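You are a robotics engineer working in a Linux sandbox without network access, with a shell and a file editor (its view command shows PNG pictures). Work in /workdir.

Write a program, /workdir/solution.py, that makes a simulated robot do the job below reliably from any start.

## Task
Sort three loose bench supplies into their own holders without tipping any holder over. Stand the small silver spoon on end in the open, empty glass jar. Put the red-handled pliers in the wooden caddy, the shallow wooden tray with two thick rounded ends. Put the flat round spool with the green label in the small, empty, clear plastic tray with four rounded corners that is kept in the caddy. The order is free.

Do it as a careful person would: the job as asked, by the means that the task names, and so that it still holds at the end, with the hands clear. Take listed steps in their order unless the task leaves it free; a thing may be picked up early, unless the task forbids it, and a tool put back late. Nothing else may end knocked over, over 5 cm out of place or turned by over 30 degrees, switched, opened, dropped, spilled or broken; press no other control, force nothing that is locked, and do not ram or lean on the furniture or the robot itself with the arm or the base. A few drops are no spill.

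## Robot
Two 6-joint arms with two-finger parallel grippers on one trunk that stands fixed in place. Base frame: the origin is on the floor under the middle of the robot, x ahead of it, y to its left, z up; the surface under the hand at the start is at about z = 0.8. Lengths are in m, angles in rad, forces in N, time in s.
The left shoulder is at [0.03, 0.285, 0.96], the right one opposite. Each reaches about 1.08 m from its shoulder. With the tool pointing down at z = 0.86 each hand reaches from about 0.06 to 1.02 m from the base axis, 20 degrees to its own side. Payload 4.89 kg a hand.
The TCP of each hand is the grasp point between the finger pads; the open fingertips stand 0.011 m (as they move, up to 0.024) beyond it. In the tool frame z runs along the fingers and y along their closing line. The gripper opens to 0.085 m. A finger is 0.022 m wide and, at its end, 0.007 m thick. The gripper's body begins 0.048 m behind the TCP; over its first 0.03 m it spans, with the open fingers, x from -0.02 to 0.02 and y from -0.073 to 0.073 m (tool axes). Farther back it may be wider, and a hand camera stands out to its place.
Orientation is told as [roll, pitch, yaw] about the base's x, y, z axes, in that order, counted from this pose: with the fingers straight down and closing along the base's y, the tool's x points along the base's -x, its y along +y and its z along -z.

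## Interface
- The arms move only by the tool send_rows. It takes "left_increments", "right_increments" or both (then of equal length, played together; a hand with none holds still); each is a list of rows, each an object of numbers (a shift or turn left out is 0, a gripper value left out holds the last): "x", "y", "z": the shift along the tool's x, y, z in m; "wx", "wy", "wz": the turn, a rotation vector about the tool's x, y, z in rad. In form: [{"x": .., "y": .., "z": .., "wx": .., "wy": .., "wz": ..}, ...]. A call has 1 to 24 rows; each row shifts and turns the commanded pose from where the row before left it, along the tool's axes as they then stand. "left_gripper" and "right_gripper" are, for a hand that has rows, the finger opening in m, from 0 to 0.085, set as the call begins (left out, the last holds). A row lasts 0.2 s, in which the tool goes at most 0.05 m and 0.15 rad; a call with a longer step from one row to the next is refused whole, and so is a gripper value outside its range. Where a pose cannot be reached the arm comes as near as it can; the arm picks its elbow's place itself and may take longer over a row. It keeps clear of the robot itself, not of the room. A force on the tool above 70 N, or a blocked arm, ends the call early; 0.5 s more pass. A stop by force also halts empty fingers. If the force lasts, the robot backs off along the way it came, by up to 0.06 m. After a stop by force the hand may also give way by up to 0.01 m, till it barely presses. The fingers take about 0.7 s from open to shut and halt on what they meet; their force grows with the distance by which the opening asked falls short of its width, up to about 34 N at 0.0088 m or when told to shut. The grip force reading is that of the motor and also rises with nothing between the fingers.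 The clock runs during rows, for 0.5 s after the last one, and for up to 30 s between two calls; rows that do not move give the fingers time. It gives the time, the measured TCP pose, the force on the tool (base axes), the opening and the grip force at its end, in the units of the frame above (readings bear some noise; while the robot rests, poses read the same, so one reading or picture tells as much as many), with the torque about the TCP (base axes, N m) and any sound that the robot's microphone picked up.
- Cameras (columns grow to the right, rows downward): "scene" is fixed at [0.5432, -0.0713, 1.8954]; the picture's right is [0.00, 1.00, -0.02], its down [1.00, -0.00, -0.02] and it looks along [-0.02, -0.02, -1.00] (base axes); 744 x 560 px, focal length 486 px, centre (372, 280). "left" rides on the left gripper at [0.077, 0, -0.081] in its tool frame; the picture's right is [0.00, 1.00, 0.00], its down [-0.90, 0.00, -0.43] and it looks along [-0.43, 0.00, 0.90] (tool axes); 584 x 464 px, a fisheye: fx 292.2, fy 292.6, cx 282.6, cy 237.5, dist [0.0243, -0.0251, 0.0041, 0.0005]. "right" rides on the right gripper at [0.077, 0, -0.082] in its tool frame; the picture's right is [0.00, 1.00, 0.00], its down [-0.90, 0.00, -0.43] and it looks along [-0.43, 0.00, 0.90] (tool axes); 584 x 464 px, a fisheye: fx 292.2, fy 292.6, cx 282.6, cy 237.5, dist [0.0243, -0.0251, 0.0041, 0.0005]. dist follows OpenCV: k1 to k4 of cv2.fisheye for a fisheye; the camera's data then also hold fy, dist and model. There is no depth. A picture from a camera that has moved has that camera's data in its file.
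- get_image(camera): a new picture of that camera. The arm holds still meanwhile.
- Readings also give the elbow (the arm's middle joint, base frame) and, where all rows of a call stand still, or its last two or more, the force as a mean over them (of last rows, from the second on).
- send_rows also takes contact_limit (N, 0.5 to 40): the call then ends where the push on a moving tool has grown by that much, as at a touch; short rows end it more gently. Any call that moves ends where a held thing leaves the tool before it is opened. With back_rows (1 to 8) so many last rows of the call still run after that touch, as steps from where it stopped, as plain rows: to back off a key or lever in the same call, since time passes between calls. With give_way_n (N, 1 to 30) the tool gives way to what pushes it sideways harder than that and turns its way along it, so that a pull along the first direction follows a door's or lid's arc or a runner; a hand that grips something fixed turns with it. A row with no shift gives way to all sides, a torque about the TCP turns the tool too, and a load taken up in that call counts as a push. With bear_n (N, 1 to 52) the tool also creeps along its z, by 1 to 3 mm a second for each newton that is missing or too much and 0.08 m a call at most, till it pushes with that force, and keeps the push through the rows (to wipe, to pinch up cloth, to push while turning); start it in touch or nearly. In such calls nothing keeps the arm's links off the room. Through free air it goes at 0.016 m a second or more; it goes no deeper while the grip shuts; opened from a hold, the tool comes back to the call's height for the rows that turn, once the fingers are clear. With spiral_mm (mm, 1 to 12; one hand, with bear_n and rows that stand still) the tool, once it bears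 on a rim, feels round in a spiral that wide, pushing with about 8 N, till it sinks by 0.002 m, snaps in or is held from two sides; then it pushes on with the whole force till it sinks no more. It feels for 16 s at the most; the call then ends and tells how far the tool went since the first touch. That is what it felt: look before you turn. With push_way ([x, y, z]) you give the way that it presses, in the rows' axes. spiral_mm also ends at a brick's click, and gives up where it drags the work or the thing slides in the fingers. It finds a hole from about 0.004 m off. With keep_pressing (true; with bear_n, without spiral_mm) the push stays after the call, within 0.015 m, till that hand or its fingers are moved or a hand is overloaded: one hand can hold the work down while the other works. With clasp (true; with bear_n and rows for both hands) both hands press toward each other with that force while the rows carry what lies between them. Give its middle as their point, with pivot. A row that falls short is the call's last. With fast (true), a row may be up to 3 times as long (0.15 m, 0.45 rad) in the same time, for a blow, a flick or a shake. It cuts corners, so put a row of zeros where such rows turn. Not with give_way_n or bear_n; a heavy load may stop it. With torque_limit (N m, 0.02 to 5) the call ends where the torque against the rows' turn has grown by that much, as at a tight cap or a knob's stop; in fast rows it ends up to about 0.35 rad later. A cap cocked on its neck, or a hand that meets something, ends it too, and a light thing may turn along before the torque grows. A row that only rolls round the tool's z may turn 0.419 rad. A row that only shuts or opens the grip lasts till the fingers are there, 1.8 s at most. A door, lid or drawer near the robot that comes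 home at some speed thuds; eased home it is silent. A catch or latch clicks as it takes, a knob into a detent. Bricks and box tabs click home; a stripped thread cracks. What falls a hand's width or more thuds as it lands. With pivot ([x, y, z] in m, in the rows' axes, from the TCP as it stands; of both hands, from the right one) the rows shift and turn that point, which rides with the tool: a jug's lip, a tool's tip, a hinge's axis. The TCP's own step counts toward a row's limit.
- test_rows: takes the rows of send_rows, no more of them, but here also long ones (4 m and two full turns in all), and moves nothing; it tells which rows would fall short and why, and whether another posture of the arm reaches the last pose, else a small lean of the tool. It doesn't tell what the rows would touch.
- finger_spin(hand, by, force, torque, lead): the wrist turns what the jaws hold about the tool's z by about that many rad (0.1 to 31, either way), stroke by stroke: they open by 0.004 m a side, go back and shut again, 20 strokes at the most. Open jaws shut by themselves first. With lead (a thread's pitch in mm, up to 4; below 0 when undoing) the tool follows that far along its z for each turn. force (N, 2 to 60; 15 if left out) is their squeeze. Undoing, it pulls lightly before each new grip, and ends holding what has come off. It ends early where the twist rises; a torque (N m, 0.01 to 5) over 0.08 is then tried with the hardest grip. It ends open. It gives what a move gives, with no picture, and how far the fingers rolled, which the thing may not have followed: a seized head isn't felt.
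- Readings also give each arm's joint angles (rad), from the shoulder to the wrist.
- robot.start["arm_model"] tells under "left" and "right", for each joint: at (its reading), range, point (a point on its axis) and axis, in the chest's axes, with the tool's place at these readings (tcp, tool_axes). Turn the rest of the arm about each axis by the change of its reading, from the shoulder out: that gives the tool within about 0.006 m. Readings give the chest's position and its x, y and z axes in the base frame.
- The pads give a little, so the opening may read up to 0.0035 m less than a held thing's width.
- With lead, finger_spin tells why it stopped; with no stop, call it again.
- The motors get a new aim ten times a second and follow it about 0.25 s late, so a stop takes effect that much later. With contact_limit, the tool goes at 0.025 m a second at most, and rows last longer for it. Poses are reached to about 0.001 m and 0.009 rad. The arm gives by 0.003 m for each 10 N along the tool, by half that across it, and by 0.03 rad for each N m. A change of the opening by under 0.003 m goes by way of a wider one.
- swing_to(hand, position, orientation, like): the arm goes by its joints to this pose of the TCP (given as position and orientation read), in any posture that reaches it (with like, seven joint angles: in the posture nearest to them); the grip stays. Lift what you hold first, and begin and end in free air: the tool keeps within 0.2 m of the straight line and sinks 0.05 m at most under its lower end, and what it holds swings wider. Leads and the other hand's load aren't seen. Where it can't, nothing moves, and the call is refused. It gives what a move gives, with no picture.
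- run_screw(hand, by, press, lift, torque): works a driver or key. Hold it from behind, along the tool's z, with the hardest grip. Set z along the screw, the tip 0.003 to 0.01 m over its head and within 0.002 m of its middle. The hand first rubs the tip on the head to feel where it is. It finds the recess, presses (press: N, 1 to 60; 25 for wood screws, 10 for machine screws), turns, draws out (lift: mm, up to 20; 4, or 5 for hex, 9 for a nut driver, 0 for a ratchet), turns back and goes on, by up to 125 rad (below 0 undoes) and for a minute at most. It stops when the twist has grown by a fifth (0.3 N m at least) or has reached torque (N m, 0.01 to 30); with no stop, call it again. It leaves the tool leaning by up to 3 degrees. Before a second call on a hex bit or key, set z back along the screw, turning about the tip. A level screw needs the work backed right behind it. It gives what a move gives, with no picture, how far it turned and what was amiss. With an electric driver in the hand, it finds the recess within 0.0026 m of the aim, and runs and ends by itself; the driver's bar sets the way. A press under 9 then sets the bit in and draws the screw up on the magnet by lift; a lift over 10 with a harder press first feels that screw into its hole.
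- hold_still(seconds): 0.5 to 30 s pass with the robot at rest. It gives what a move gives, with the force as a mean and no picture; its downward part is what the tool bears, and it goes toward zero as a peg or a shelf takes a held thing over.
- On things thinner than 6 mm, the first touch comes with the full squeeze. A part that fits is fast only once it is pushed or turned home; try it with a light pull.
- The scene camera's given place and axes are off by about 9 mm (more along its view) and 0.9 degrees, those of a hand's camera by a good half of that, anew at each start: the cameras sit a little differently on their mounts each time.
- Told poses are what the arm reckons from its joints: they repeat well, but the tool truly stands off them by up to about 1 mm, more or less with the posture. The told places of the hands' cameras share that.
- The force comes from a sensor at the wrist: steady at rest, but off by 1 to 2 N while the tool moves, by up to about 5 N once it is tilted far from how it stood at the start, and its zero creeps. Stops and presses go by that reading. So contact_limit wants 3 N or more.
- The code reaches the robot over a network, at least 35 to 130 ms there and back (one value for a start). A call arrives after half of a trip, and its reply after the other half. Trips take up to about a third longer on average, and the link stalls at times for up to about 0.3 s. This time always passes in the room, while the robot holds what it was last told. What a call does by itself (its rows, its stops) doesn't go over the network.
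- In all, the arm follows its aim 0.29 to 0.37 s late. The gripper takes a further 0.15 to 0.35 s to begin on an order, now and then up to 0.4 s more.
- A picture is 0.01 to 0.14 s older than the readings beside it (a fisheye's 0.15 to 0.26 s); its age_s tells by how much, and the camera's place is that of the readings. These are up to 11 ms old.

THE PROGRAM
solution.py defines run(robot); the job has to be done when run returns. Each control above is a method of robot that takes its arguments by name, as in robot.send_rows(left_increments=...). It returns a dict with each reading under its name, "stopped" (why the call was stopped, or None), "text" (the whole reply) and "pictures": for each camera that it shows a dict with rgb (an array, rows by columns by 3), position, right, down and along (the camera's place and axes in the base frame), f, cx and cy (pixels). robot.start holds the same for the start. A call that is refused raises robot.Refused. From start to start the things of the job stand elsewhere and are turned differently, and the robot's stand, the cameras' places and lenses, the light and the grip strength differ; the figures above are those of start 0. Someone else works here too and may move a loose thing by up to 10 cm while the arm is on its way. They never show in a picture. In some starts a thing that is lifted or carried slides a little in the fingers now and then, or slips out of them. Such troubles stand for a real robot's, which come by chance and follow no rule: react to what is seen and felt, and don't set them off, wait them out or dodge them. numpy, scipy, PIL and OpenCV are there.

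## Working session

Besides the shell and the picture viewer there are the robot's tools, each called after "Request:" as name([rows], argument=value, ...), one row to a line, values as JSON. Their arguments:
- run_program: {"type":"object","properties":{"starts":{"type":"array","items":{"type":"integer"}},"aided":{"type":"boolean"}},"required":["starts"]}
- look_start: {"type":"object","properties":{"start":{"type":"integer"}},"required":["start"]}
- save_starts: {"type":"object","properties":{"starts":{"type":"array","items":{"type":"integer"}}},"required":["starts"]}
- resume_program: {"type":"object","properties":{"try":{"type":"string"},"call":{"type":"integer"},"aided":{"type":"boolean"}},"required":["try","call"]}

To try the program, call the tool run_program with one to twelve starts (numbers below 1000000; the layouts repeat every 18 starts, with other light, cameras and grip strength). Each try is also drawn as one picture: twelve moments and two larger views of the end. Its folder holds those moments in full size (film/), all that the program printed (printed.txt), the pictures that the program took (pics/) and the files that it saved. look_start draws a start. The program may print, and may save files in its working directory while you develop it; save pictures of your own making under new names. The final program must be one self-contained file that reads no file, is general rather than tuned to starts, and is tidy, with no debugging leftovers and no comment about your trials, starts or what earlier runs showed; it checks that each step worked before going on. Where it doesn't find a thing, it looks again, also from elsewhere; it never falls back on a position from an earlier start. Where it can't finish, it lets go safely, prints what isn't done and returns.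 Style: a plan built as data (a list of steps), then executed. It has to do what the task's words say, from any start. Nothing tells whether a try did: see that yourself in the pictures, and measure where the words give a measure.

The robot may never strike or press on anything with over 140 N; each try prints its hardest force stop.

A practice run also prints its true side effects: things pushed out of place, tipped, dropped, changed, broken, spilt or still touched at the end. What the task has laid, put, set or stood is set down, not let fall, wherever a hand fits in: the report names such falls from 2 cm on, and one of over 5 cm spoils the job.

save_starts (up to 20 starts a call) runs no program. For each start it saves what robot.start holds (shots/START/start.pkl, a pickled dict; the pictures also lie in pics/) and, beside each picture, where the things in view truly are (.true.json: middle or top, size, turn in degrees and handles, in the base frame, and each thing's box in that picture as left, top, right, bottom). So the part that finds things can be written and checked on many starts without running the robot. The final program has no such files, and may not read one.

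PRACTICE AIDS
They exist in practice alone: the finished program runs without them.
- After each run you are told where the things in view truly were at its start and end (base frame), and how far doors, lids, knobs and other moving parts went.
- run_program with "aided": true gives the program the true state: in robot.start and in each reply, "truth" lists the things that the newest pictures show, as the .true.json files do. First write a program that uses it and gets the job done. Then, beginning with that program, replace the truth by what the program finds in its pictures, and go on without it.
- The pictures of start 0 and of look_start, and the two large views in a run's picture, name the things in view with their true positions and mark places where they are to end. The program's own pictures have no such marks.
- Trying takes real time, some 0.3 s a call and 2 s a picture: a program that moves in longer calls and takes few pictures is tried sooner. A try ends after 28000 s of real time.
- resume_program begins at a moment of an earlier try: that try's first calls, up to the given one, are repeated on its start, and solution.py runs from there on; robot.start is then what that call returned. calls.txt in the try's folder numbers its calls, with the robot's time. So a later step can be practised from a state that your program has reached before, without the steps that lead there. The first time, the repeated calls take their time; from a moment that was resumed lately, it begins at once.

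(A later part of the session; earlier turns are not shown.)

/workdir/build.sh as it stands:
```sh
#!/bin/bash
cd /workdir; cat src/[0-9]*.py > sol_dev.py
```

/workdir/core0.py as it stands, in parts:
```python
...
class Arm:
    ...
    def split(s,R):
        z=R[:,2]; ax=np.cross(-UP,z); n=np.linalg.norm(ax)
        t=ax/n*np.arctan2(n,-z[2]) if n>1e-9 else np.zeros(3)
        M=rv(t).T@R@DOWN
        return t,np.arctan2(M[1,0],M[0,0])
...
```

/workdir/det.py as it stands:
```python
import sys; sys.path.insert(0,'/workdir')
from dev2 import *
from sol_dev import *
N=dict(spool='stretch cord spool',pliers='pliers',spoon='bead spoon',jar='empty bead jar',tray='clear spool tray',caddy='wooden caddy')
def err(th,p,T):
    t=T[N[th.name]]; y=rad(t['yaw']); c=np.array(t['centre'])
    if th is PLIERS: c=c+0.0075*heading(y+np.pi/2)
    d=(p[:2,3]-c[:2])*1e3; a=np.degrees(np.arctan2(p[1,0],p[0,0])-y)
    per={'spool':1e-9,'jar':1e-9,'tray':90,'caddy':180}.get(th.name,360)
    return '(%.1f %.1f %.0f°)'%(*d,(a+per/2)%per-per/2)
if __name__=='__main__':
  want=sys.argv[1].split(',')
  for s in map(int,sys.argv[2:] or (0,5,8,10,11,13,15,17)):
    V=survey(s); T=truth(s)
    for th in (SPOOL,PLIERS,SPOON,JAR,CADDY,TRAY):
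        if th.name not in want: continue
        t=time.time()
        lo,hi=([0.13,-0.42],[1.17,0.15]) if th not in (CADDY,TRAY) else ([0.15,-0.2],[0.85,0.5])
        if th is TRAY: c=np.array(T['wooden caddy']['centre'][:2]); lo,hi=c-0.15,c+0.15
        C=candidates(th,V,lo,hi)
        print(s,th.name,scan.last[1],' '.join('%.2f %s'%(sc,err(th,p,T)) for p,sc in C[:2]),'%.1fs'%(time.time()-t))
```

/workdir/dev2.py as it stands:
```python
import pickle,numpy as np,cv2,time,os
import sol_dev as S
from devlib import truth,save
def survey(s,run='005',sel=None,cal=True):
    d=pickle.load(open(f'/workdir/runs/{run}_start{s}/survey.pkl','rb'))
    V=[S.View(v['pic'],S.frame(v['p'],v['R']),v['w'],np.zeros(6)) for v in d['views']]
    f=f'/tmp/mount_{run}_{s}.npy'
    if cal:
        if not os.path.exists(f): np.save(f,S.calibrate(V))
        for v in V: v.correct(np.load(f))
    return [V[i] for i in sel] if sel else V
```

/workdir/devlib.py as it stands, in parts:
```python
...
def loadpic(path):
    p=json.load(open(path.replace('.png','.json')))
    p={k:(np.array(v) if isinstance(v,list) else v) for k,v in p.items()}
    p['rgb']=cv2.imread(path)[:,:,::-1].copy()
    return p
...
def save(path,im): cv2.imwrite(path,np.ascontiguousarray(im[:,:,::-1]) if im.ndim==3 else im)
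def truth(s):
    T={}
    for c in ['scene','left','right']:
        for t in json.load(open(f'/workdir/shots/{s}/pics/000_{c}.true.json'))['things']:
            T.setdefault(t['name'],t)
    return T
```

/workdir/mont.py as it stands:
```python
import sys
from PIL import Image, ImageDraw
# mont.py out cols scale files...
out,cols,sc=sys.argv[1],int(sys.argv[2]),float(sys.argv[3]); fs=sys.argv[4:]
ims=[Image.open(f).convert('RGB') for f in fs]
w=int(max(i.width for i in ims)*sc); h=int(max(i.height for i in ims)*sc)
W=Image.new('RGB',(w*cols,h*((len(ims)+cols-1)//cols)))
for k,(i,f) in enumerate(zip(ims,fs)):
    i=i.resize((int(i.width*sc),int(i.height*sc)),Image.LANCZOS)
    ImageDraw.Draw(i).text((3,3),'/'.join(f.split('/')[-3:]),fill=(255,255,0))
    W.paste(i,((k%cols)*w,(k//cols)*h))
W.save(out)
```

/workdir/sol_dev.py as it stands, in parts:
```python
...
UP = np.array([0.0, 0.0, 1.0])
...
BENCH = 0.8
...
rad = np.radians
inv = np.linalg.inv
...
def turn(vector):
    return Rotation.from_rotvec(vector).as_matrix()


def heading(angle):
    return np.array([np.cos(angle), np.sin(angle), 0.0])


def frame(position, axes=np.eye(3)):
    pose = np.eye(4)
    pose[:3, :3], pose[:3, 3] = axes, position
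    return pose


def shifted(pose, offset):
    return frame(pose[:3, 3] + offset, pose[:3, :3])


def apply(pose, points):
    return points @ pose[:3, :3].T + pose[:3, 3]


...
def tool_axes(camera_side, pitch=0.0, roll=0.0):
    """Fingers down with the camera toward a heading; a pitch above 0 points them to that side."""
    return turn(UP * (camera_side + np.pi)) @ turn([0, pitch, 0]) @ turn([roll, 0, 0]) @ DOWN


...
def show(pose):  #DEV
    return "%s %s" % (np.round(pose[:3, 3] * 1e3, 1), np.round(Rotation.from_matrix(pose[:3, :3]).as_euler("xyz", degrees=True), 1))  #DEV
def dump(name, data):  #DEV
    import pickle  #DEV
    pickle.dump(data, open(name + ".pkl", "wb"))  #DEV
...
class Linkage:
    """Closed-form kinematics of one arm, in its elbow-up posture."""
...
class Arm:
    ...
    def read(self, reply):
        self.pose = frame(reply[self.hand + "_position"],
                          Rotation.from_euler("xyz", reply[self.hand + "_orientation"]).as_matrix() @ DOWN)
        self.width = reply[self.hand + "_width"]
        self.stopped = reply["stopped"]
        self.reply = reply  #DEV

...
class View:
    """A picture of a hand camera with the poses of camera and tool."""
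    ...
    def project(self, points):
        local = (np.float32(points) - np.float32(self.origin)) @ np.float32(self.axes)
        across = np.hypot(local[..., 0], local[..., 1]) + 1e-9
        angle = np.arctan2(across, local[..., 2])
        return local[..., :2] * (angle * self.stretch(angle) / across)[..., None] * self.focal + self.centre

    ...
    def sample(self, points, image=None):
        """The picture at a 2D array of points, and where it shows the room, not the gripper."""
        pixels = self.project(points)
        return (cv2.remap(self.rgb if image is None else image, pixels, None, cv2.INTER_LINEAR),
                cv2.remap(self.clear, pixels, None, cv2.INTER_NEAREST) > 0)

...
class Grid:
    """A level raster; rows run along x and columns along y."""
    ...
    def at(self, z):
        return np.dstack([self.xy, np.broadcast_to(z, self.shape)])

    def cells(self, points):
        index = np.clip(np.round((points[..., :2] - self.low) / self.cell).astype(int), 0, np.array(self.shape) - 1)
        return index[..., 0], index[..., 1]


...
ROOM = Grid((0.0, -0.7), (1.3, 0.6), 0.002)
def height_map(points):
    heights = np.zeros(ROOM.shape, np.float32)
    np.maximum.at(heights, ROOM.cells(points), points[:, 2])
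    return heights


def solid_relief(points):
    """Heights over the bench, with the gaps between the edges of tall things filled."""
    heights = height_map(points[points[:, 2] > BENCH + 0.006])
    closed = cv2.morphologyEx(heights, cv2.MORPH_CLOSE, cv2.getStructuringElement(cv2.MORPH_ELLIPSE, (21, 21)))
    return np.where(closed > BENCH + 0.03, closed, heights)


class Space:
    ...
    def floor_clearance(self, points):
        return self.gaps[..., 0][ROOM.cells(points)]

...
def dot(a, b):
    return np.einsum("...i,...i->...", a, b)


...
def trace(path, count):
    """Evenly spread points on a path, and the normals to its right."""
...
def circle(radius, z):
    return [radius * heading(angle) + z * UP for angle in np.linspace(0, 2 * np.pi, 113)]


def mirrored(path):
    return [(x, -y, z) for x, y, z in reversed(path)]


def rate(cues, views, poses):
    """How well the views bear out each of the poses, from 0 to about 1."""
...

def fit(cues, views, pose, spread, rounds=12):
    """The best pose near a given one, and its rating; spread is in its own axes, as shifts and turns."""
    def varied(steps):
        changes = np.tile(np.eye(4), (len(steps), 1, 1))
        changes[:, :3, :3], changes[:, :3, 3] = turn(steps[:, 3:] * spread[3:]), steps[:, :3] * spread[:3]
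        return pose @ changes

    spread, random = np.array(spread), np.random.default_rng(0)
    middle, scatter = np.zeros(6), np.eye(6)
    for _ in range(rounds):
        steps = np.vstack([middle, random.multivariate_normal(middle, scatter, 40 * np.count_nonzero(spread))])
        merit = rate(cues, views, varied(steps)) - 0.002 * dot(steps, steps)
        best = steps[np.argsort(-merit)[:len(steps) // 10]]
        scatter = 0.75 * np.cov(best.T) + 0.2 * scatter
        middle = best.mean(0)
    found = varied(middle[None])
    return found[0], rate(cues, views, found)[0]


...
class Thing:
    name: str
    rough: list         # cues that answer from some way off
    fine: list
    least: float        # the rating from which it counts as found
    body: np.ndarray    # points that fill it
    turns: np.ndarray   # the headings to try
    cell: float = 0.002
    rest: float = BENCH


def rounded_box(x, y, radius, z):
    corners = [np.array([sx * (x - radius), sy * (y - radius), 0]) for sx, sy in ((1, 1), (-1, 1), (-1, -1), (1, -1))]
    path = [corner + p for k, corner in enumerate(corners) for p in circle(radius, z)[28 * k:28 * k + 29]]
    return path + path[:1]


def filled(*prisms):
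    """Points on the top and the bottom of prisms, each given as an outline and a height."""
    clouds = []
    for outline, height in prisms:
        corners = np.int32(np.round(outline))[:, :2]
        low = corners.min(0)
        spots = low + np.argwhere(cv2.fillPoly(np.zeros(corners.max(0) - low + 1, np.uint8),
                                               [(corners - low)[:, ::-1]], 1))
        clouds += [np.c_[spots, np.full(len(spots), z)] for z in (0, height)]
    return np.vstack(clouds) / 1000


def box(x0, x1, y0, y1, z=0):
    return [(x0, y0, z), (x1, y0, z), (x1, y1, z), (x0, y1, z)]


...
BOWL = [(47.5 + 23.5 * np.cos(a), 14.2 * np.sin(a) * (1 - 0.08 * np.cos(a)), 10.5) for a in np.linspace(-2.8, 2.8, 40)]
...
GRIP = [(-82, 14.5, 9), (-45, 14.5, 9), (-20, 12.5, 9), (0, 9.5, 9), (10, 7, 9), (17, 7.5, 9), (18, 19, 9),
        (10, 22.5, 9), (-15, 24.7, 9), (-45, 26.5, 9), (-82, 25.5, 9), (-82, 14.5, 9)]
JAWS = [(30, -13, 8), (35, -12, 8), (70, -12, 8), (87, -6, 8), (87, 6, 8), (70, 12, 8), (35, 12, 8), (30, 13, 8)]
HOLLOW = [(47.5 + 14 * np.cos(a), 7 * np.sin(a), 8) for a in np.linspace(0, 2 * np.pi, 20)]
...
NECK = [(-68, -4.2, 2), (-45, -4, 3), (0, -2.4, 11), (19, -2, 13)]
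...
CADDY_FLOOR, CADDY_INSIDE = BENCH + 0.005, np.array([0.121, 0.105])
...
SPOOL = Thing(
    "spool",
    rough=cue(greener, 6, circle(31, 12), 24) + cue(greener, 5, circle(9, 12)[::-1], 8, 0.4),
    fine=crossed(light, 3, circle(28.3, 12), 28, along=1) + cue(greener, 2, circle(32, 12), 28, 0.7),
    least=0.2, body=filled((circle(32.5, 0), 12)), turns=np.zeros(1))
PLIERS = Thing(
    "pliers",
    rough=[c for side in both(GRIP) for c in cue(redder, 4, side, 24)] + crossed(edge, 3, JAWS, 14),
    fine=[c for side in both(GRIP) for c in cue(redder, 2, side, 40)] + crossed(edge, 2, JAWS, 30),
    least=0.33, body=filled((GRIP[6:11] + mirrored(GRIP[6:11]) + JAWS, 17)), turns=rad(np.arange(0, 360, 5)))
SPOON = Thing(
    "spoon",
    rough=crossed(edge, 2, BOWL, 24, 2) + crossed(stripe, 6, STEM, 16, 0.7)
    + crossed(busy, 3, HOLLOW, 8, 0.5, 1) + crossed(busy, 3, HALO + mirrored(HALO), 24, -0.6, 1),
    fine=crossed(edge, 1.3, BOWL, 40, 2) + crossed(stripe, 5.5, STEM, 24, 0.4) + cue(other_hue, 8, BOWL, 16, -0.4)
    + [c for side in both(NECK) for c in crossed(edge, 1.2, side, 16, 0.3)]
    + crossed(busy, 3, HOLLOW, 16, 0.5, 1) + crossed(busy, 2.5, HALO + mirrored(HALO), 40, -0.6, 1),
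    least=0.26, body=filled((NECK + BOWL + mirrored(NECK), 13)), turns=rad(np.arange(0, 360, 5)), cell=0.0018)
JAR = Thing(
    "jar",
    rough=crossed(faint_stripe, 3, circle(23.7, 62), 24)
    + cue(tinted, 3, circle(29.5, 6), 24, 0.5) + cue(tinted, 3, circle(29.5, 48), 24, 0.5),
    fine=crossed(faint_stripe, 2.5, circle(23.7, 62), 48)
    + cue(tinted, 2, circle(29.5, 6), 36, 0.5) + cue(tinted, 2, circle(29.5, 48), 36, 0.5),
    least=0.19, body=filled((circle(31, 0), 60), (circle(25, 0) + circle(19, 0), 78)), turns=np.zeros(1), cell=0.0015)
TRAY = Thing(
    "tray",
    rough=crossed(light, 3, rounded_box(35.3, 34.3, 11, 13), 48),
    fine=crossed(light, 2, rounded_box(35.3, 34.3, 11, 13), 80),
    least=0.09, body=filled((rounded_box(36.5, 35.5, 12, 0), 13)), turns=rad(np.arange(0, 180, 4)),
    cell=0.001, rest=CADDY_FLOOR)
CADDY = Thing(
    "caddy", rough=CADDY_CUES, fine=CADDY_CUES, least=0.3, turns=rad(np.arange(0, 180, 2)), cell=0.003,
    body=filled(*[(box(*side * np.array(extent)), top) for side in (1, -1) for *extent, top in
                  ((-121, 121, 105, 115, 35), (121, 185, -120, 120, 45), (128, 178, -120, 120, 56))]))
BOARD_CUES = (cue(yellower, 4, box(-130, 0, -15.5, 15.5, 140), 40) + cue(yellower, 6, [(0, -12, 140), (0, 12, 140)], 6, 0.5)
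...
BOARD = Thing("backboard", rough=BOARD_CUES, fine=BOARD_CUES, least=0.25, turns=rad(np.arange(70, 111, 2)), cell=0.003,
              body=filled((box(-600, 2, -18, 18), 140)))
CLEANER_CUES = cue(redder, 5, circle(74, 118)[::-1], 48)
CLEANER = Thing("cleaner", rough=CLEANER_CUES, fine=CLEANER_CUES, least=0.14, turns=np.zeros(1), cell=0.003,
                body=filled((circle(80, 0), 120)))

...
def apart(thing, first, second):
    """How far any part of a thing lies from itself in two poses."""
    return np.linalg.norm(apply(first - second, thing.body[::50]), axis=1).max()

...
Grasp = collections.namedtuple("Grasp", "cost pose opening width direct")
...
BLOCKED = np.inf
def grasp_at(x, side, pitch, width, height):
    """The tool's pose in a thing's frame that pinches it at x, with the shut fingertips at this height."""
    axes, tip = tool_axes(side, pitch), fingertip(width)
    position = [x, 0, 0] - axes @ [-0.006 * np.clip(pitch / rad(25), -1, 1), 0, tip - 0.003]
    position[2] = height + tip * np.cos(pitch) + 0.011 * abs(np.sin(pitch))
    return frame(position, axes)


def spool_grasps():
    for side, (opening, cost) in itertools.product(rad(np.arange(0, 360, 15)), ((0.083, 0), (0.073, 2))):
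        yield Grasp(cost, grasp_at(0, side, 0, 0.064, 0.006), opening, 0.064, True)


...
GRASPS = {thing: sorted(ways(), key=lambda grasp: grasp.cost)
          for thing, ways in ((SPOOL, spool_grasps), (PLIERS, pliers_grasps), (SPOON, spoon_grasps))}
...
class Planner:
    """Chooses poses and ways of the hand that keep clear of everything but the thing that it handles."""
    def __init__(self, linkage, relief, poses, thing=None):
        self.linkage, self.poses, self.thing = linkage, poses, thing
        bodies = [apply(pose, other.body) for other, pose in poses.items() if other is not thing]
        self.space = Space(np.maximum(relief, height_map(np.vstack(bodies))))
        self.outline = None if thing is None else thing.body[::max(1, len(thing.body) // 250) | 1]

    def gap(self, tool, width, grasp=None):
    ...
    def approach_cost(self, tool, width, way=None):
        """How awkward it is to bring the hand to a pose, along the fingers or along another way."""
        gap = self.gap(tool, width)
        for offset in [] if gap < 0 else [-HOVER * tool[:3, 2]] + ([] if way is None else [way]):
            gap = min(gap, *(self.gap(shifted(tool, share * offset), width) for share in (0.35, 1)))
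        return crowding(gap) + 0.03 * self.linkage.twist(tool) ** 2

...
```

View /tmp/m.png

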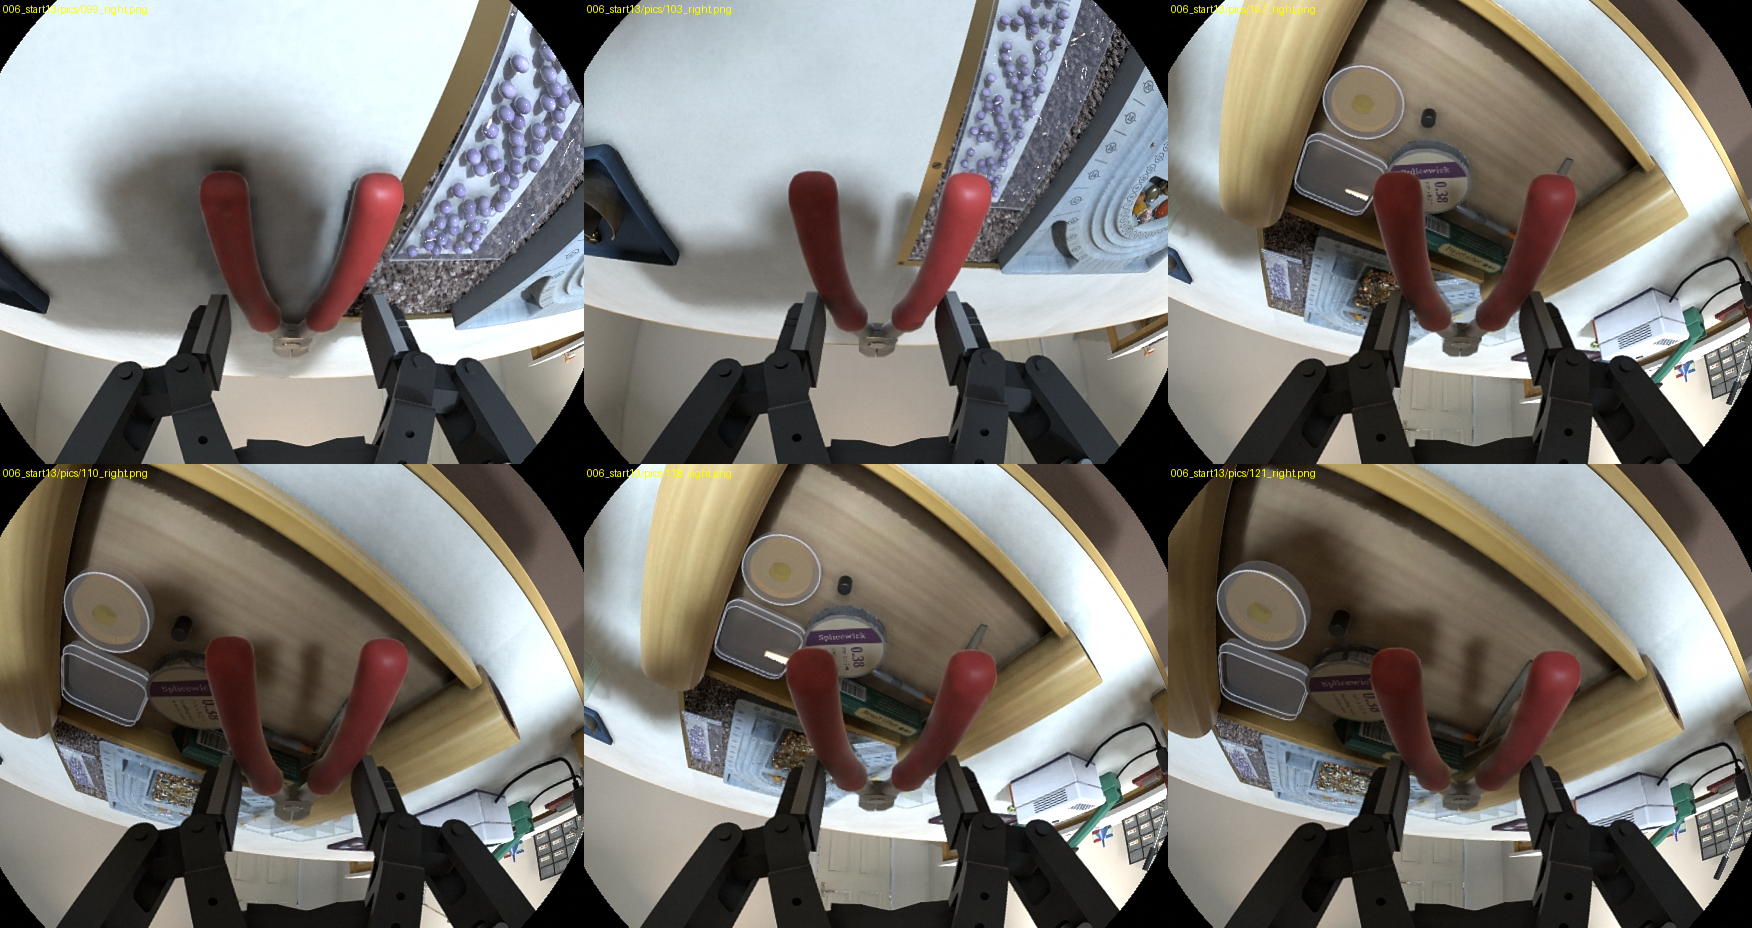

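```bash
cd /workdir; cat > dev3.py <<'EOF'
import pickle,glob,numpy as np,cv2,os
import sol_dev as S
from devlib import loadpic,save,truth
def views(run,cam='right'):
    d=pickle.load(open(f'/workdir/runs/{run}/seen.pkl','rb'))
    fs=sorted(glob.glob(f'/workdir/runs/{run}/pics/*_{cam}.png'),key=lambda f:int(os.path.basename(f).split('_')[0]))[1:]
    class L:
        def __getitem__(s,k):
            if isinstance(k,slice): return [s[i] for i in range(*k.indices(len(fs)))]
            v=S.View(loadpic(fs[k]),d['seen'][k][0],d['seen'][k][1],d['mount']); v.file=fs[k]; return v
        def __len__(s): return len(fs)
    return L()
def draw(view,thing,pose,im=None,col=(0,255,0),k=2):
    if im is None: im=cv2.resize(view.rgb,None,fx=k,fy=k,interpolation=cv2.INTER_CUBIC)
    for c in thing.fine:
        if c.weight>0:
            for p in view.project(S.apply(pose,c.points)): cv2.circle(im,tuple(np.int32(np.round((p+0.5)*k-0.5))),1,col,-1)
    return im
EOF
cat > /tmp/a.py <<'EOF'
import sys; sys.path.insert(0,'/workdir')
from dev3 import *
from sol_dev import *
V=views('006_start13'); m=pickle.load(open('runs/006_start13/map.pkl','rb'))
cad=m['poses']['caddy']; g=Grid((-0.14,-0.12),(0.14,0.12),0.0004)
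ims=[]
for k in (16,19):
    im=V[k].sample(apply(cad,g.at(0.01)))[0].copy(); ims.append(im)
im=ims[0].copy(); loc=apply(inv(cad),m['points']); loc=loc[(abs(loc[:,:2])<[0.135,0.118]).all(1)]
for p in loc:
    i,j=g.cells(p); c=cv2.applyColorMap(np.uint8([[np.clip(p[2]/0.04*255,0,255)]]),cv2.COLORMAP_TURBO)[0,0][::-1]
    cv2.circle(im,(int(j),int(i)),2,tuple(map(int,c)),-1)
pl=frame([.5333,.1582,.805],turn(UP*rad(28.2)))
for p in apply(inv(cad)@pl,PLIERS.body[::13]):
    i,j=g.cells(p); im[i,j]=255
save('/tmp/m.png',np.hstack([ims[1],im]))
EOF
python3 /tmp/a.py
```

```text
(no output)
```

View /tmp/m.png

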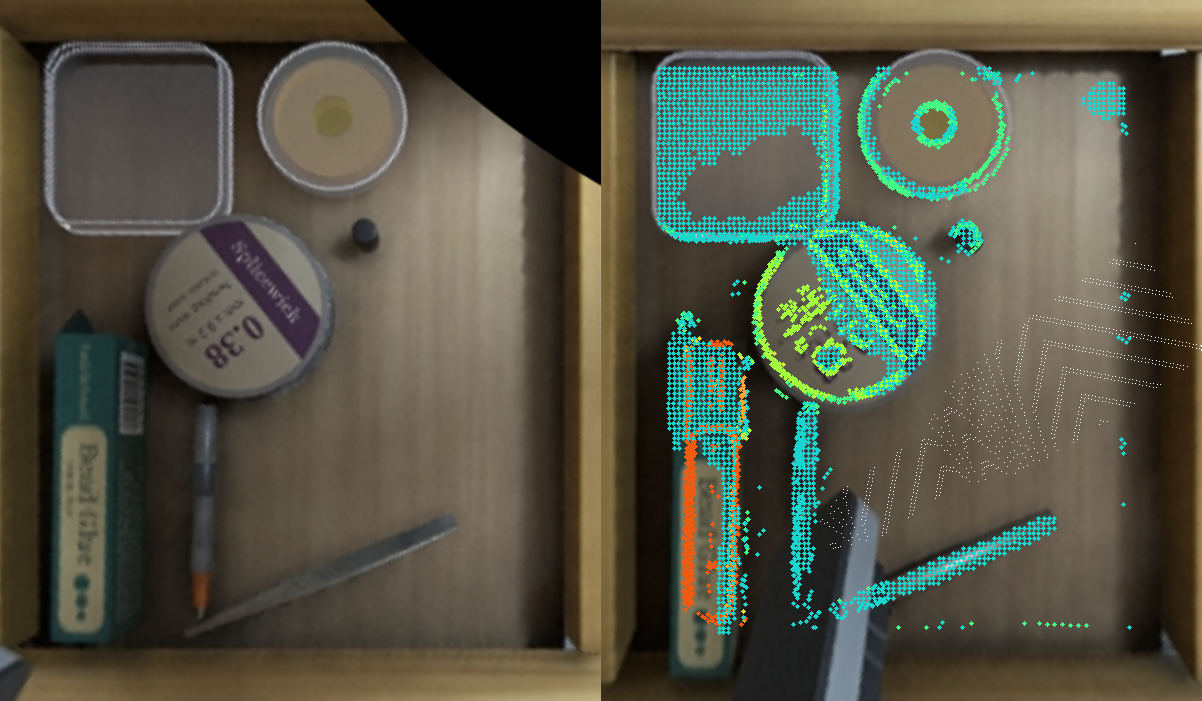

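```bash
cd /workdir; python3 - <<'EOF'
import re
def sub(f,a,b,n=1):
    s=open(f).read(); assert s.count(a)>=1,(f,a); open(f,'w').write(s.replace(a,b) if n==0 else s.replace(a,b,n))
f='src/60_things.py'
sub(f,'''    body: np.ndarray    # points that fill it
    turns: np.ndarray   # the headings to try
    cell: float = 0.002
    rest: float = BENCH
''','''    prisms: list        # its body, as outlines with heights
    turns: np.ndarray   # the headings to try
    cell: float = 0.002
    rest: float = BENCH

    @functools.cached_property
    def body(self):
        """Points all over its top."""
        clouds = []
        for outline, height in self.prisms:
            corners = np.int32(np.round(outline))[:, :2]
            low = corners.min(0)
            area = cv2.fillPoly(np.zeros(corners.max(0) - low + 1, np.uint8), [(corners - low)[:, ::-1]], 1)
            clouds.append(np.c_[low + np.argwhere(area), np.full(area.sum(), height)])
        return np.vstack(clouds) / 1000

    @functools.cached_property
    def outline(self):
        """Points round its top and its bottom."""
        return np.vstack([trace([*outline, outline[0]], 90)[0] * [1, 1, 0] + z * UP
                          for outline, height in self.prisms for z in (0, height)]) / 1000
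''')
s=open(f).read()
i=s.index('def filled('); j=s.index('def box(')
s=s[:i]+s[j:]
s=s.replace('body=filled((circle(32.5, 0), 12))','prisms=[(circle(32.5, 0), 12)]')
s=s.replace('body=filled((GRIP[6:11] + mirrored(GRIP[6:11]) + JAWS, 17))','prisms=[(GRIP[6:11] + mirrored(GRIP[6:11]) + JAWS, 17)]')
s=s.replace('body=filled((NECK + BOWL + mirrored(NECK), 13))','prisms=[(NECK + BOWL + mirrored(NECK), 13)]')
s=s.replace('body=filled((circle(31, 0), 60), (circle(25, 0) + circle(19, 0), 78))','prisms=[(circle(31, 0), 60), (circle(25, 0) + circle(19, 0), 78)]')
s=s.replace('body=filled((rounded_box(36.5, 35.5, 12, 0), 13))','prisms=[(rounded_box(36.5, 35.5, 12, 0), 13)]')
s=s.replace('''body=filled(*[(box(*side * np.array(extent)), top) for side in (1, -1) for *extent, top in
                  ((-121, 121, 105, 115, 35), (121, 185, -120, 120, 45), (128, 178, -120, 120, 56))]))''','''prisms=[(box(*side * np.array(extent)), top) for side in (1, -1) for *extent, top in
            ((-121, 121, 105, 115, 35), (121, 185, -120, 120, 45), (128, 178, -120, 120, 56))])''')
s=s.replace('body=filled((box(-600, 2, -18, 18), 140))','prisms=[(box(-600, 2, -18, 18), 140)]')
s=s.replace('body=filled((circle(80, 0), 120))','prisms=[(circle(80, 0), 120)]')
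s=s.replace('apply(first - second, thing.body[::50])','apply(first - second, thing.outline)')
open(f,'w').write(s)
EOF
./build.sh; cat > /tmp/a.py <<'EOF'
import sys; sys.path.insert(0,'/workdir')
from dev3 import *
from sol_dev import *
V=views('006_start13')
ims=[]
for k in range(len(V)): print(k,os.path.basename(V[k].file),end='; ')
EOF
python3 /tmp/a.py; python3 mont.py /tmp/m.png 3 1.0 runs/006_start13/pics/{086,157,161,187,190,228}_right.png
```

```text
0 005_right.png; 1 008_right.png; 2 012_right.png; 3 015_right.png; 4 019_right.png; 5 022_right.png; 6 025_right.png; 7 029_right.png; 8 032_right.png; 9 036_right.png; 10 039_right.png; 11 043_right.png; 12 047_right.png; 13 050_right.png; 14 054_right.png; 15 057_right.png; 16 061_right.png; 17 064_right.png; 18 068_right.png; 19 071_right.png; 20 075_right.png; 21 081_right.png; 22 086_right.png; 23 089_right.png; 24 093_right.png; 25 099_right.png; 26 103_right.png; 27 107_right.png; 28 110_right.png; 29 118_right.png; 30 121_right.png; 31 128_right.png; 32 132_right.png; 33 140_right.png; 34 150_right.png; 35 157_right.png; 36 161_right.png; 37 165_right.png; 38 173_right.png; 39 179_right.png; 40 183_right.png; 41 187_right.png; 42 190_right.png; 43 198_right.png; 44 203_right.png; 45 208_right.png; 46 211_right.png; 47 219_right.png; 48 224_right.png; 49 228_right.png; 50 231_right.png; 51 240_right.png; 52 247_right.png; 53 251_right.png; 54 254_right.png; 55 257_right.png; 
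```

View /tmp/m.png

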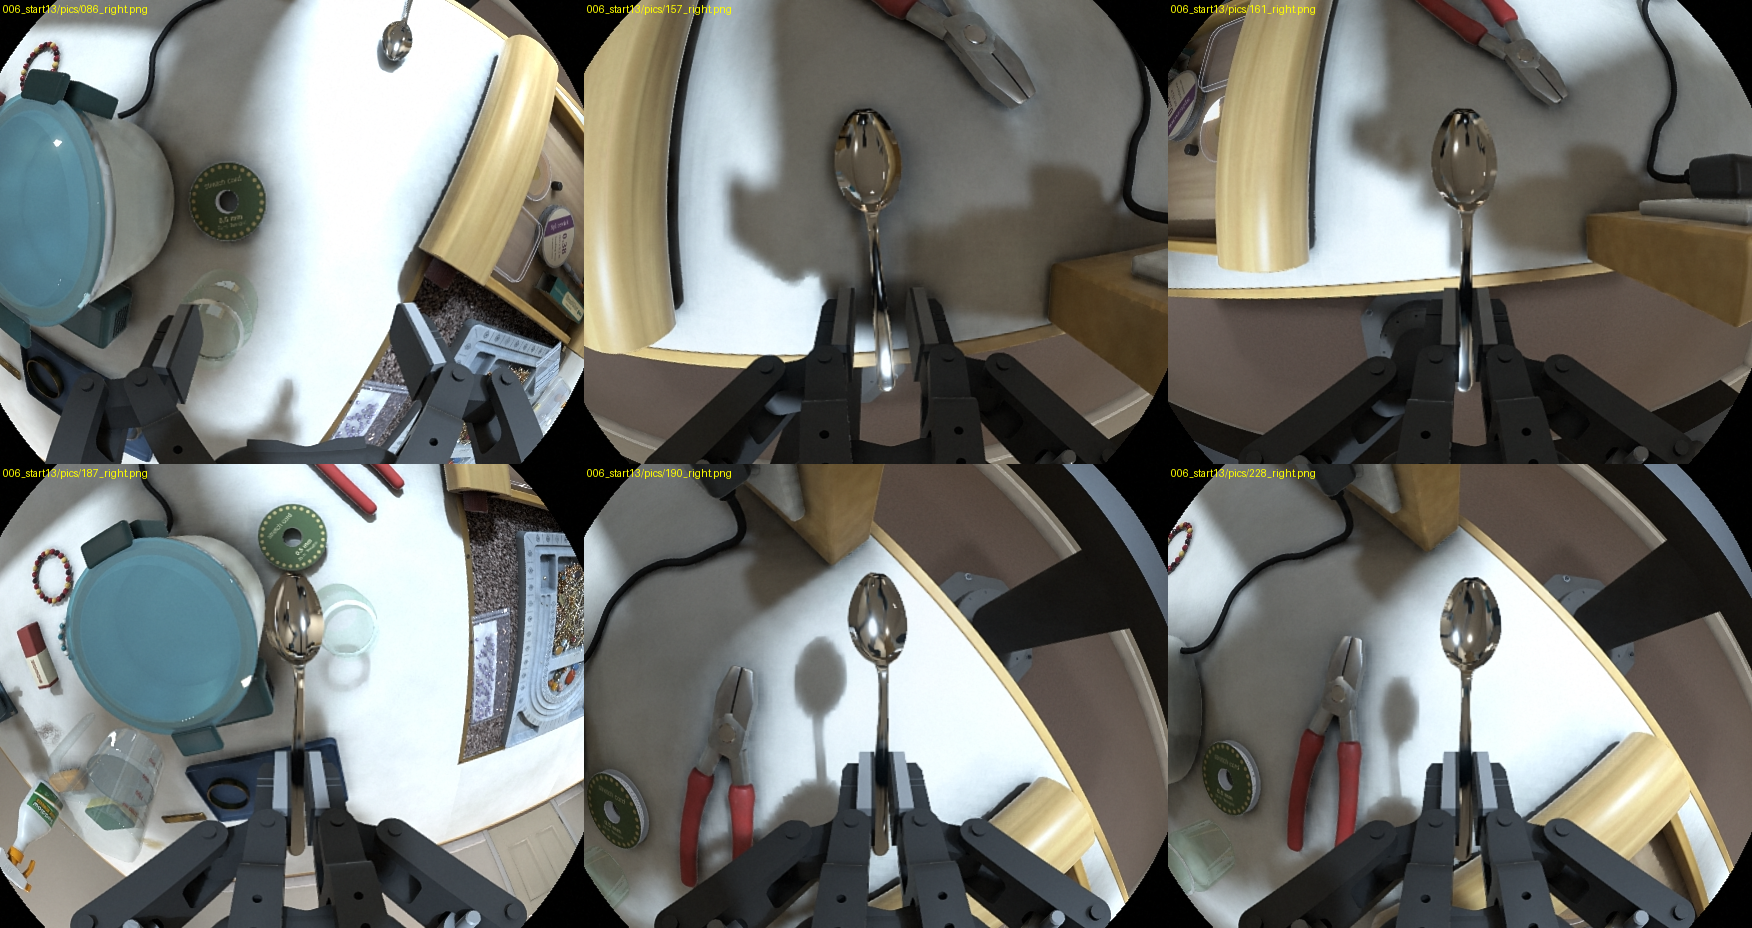

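```bash
cd /workdir; python3 - <<'EOF'
def sub(f,a,b):
    s=open(f).read(); assert s.count(a)==1,(f,a); open(f,'w').write(s.replace(a,b))
f='src/50_fit.py'
sub(f,'def fit(cues, views, pose, spread, rounds=12):','def fit(cues, views, pose, spread, rounds=12, loyalty=0.002):')
sub(f,'- 0.002 * dot(steps, steps)','- loyalty * dot(steps, steps)')
EOF
./build.sh; cat > /tmp/a.py <<'EOF'
import sys; sys.path.insert(0,'/workdir')
from dev3 import *
from sol_dev import *
V=views('006_start13')
HELD=SPOON.fine[:2]+SPOON.fine[2:4]+SPOON.fine[5:9]
for th,cues,g,ks in ((PLIERS,PLIERS.fine,frame([-.024,0,.0271],tool_axes(rad(180),rad(30))),[26,27,28,29,30,31,32,33]),
   (SPOON,HELD,frame([-.0282,0,.0262],tool_axes(0,rad(26))),[40,41,42]),(SPOON,HELD,frame([-.0282,0,.0262],tool_axes(0,rad(26))),[53,54,55]),(SPOON,HELD,frame([-.0282,0,.0262],tool_axes(0,rad(26))),[45,46]),(SPOON,HELD,frame([-.0282,0,.0262],tool_axes(0,rad(26))),[49,50])):
    v=V[ks[0]]
    p,r=fit(cues,[v],v.tool@inv(g),[0.003,0.002,0,0,0,0.04]); print(th.name,'level',show(g@inv(v.tool)@p),round(r,2))
    sp=[0.004,0.001,0.003,0.03,0.06,0.02]
    p,r=fit(cues,[v],p,sp,loyalty=0.01); print('free',show(g@inv(v.tool)@p),round(r,2))
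    sight=inv(v.tool)@p
    for k in ks[1:]:
        v=V[k]; e=v.tool@sight; r0=rate(cues,[v],e[None])[0]
        p,r=fit(cues,[v],e,sp,loyalty=0.01); print('  ',k,round(r0,2),round(r,2),show(inv(e)@p))
EOF
python3 /tmp/a.py
```

```text
pliers level [-1.9 -1.6 -0. ] [0.  0.  1.4] 0.06
free [-2.6 -1.7 -0.5] [-0.1 -0.4  1.4] 0.07
   27 0.04 0.05 [-1.5  0.   1.1] [-0.1  1.2  0.1]
   28 0.03 0.04 [ 0.9 -0.1  0.6] [-0.   0.6  0.3]
   29 0.03 0.05 [-1.7  0.1  1.2] [-0.   1.6  0.3]
   30 0.02 0.05 [-1.2 -0.7 -0.5] [ 0.1 -0.1  0.6]
   31 0.03 0.06 [ 1.9 -0.5 -0.1] [0.  0.4 0.7]
   32 0.03 0.06 [ 1.5 -0.3  0.7] [0.  0.9 0.7]
   33 0.0 0.02 [-0.2 -0.5 -0.2] [0.1 0.1 1. ]
spoon level [ 2.  -1.4 -0. ] [0.  0.  2.9] 0.55
free [ 2.6 -1.5 -0.7] [-0.1  0.7  2.8] 0.56
   41 0.29 0.34 [-0.2 -0.1 -2.2] [-0.3  1.3 -0.8]
   42 0.49 0.57 [-0.8  0.3  0.4] [-0.5 -0.8  0.4]
spoon level [-0.6 -0.3  0. ] [ 0.   0.  -3.1] 0.55
free [-0.6 -0.3 -0.4] [-0.1 -0.3 -3. ] 0.55
   54 0.24 0.33 [ 0.3 -0.4  1.3] [-0.1 -0.2 -0.2]
   55 0.52 0.54 [-0.2  0.1 -0.1] [-0.8 -0.2 -0.1]
spoon level [ 0.8 -0.8  0. ] [-0.   0.   2.9] 0.55
free [ 0.8 -0.8  0.2] [ 0.2 -0.7  3. ] 0.56
   46 0.5 0.53 [-0.1 -0.1 -0.2] [ 0.2 -0.2  0.1]
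spoon level [-0.3 -0.2 -0. ] [ 0.   0.  -2.9] 0.53
free [-0.9 -0.2  1.3] [-0.3 -0.5 -3.1] 0.55
   50 0.52 0.54 [0.4 0.1 0.9] [0.1 1.6 0.1]
```

```bash
cd /workdir; sed -i 's/tool_axes(rad(180),rad(30))/tool_axes(rad(180),rad(-30))/' /tmp/a.py; python3 /tmp/a.py | head -10; cat > /tmp/b.py <<'EOF'
import sys; sys.path.insert(0,'/workdir')
from dev3 import *
from sol_dev import *
V=views('006_start13'); g=frame([-.024,0,.0271],tool_axes(rad(180),rad(-30)))
ims=[draw(V[k],PLIERS,V[k].tool@inv(g))[250:800,300:900] for k in (25,26,28)]
save('/tmp/m.png',np.hstack(ims))
EOF
python3 /tmp/b.py
```

```text
pliers level [6.9 1.6 0. ] [-0.   0.   0.1] 0.41
free [5.2 1.7 2.3] [-0.  -1.7  0.3] 0.46
   27 0.45 0.46 [-1.7 -0.3 -0.5] [ 0.6 -0.3  0.1]
   28 0.38 0.41 [-2.5 -0.4 -0.4] [ 0.1 -0.3 -0.2]
   29 0.2 0.43 [-2.7 -0.1 -1.6] [-0.2  3.6  0.1]
   30 0.21 0.4 [-3.5 -0.7 -1.8] [ 0.3  3.8 -0.3]
   31 0.12 0.39 [-3.3 -0.2 -3.1] [0.  7.4 0.1]
   32 0.1 0.37 [-3.3 -0.4 -3.1] [ 0.2  7.7 -0.4]
   33 0.12 0.21 [-0.4 -0.5  4.1] [-0.  -3.7  0.5]
spoon level [ 2.  -1.4 -0. ] [0.  0.  2.9] 0.55
```

View /tmp/m.png

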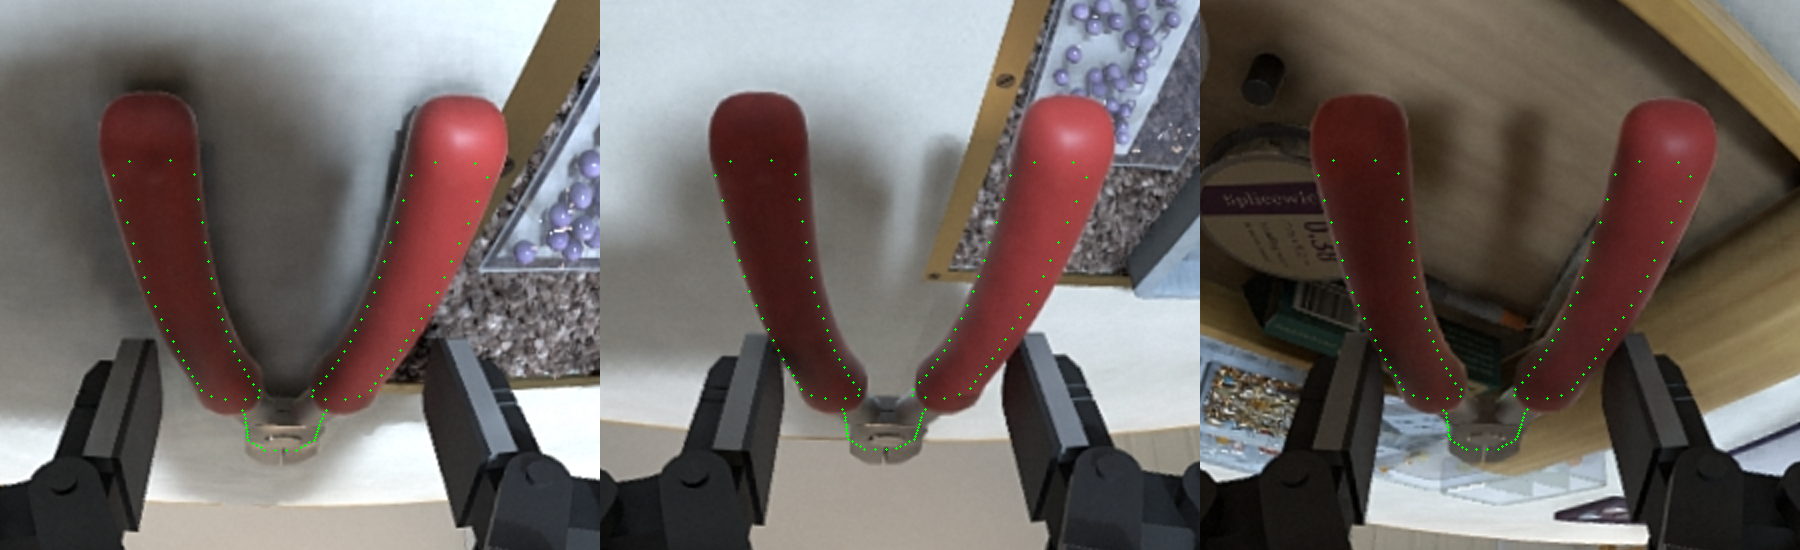

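```bash
cd /workdir; python3 - <<'EOF'
def sub(f,a,b):
    s=open(f).read(); assert s.count(a)==1,(f,a); open(f,'w').write(s.replace(a,b))
f='src/60_things.py'
sub(f,'prisms=[(GRIP[6:11] + mirrored(GRIP[6:11]) + JAWS, 17)]','prisms=[(FLANK + mirrored(FLANK) + JAWS, 17)]')
sub(f,'JAWS = [','FLANK = [*GRIP[6:10], (-87, 26, 9)]\nJAWS = [')
f='src/70_plan.py'
sub(f,'''    for side, (opening, cost) in itertools.product(rad(np.arange(0, 360, 15)), ((0.083, 0), (0.073, 2))):
        yield Grasp(cost, grasp_at(0, side, 0, 0.064, 0.006), opening, 0.064, True)
''','''    """The spool can go into the tray if the upright fingers hold its upper half only."""
    for side, pitch, (opening, cost) in itertools.product(range(0, 360, 10), (0, -15, 15, -30, 30), ((0.083, 0), (0.072, 2))):
        yield Grasp(cost + abs(pitch) / 10, grasp_at(0, rad(side), rad(pitch), 0.064, 0.002 if pitch else 0.006),
                    opening, 0.064, pitch == 0)
''')
sub(f,'''        self.outline = None if thing is None else thing.body[::max(1, len(thing.body) // 250) | 1]
''','')
s=open(f).read().replace('self.outline','self.thing.outline'); open(f,'w').write(s)
EOF
./build.sh; cat > stat.py <<'EOF'
# how often can a thing that has been moved at random not be grasped?
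import sys; sys.path.insert(0,'/workdir')
from dev2 import *
from sol_dev import *
import sol_dev
from det import N
sol_dev.dbg=lambda *a:None
def tposes(s):
    T=truth(s); P={}
    for th in (SPOOL,PLIERS,SPOON,JAR,CADDY,TRAY):
        t=T[N[th.name]]; y=rad(t['yaw']); c=np.array(t['centre'])
        if th is PLIERS: c=c+0.0075*heading(y+np.pi/2)
        c[2]=th.rest; P[th]=frame(c,turn(UP*y))
    c=P[CADDY][:3,3]; P[BOARD]=frame(c+[-0.143,-0.365,0],turn(UP*np.pi/2)); P[CLEANER]=frame(c+[0.155,-0.476,0])
    return P
def world(s):
    P=tposes(s); pts=np.load(f'/tmp/pts{s}.npy')
    for th in (SPOOL,PLIERS,SPOON,JAR):
        b=apply(P[th],th.body[::7]); pts=pts[(cKDTree(b[:,:2]).query(pts[:,:2])[0]>0.012)|(pts[:,2]>b[:,2].max()+0.015)]
    loc=apply(inv(P[CADDY]),pts); pts=pts[(abs(loc[:,:2])>[0.195,0.127]).any(1)|((abs(loc[:,:2])<CADDY_INSIDE-0.012).all(1)&(pts[:,2]>0.813))]
    return P,solid_relief(pts),Linkage(pickle.load(open(f'shots/{s}/start.pkl','rb')),'right')
if __name__=='__main__':
  rng=np.random.default_rng(1); ims=[]; bad=[]
  for s in map(int,sys.argv[1:]):
    P,R,L=world(s)
    H=np.maximum(R,height_map(np.vstack([apply(p,th.body) for th,p in P.items()])))
    im=cv2.applyColorMap(np.uint8(np.clip((H-0.79)/0.17*255,0,255)),cv2.COLORMAP_TURBO)[:,:,::-1].copy()
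    for th in (SPOOL,PLIERS,SPOON):
        pl=Planner(L,R,P,th); n=f=0
        while n<30:
            p=shifted(P[th],rng.uniform(0.04,0.1)*heading(rng.uniform(0,7)))@frame(0,turn(UP*rng.uniform(-.5,.5)))
            if pl.space.floor_clearance(apply(p,th.body[::3])).min()<0.003: continue
            n+=1
            if not any(pl.approach_cost(p@g.pose,g.opening)<BLOCKED for g in GRASPS[th]):
                f+=1; im[ROOM.cells(apply(p,th.outline))]=255; bad.append((s,th.name,p))
        print(s,th.name,f,'/',n,end='; ')
        if th is not SPOON: del P[th]
    print(); ims.append(im[60:620,130:430])
  while len(ims)%4: ims.append(0*ims[0])
  pickle.dump(bad,open('/tmp/bad.pkl','wb'))
  save('/tmp/m.png',np.vstack([np.hstack(ims[i:i+4]) for i in range(0,len(ims),4)]))
EOF
mv stat.py stats_grasp.py; ls /tmp/pts*; time python3 stats_grasp.py 0 5 8 10 11 13 15 17
```

```text
/tmp/pts0.npy
/tmp/pts10.npy
/tmp/pts11.npy
/tmp/pts13.npy
/tmp/pts15.npy
/tmp/pts17.npy
/tmp/pts5.npy
/tmp/pts8.npy
0 spool 0 / 30; 0 pliers 0 / 30; 0 spoon 0 / 30; 
5 spool 0 / 30; 5 pliers 2 / 30; 5 spoon 1 / 30; 
8 spool 0 / 30; 8 pliers 0 / 30; 8 spoon 1 / 30; 
10 spool 0 / 30; 10 pliers 0 / 30; 10 spoon 0 / 30; 
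11 spool 0 / 30; 11 pliers 0 / 30; 11 spoon 0 / 30; 
13 spool 0 / 30; 13 pliers 7 / 30; 13 spoon 0 / 30; 
15 spool 0 / 30; 15 pliers 3 / 30; 15 spoon 6 / 30; 
17 spool 0 / 30; 17 pliers 0 / 30; 17 spoon 0 / 30; 
real	0m21.955s
user	0m20.549s
sys	0m1.399s
```

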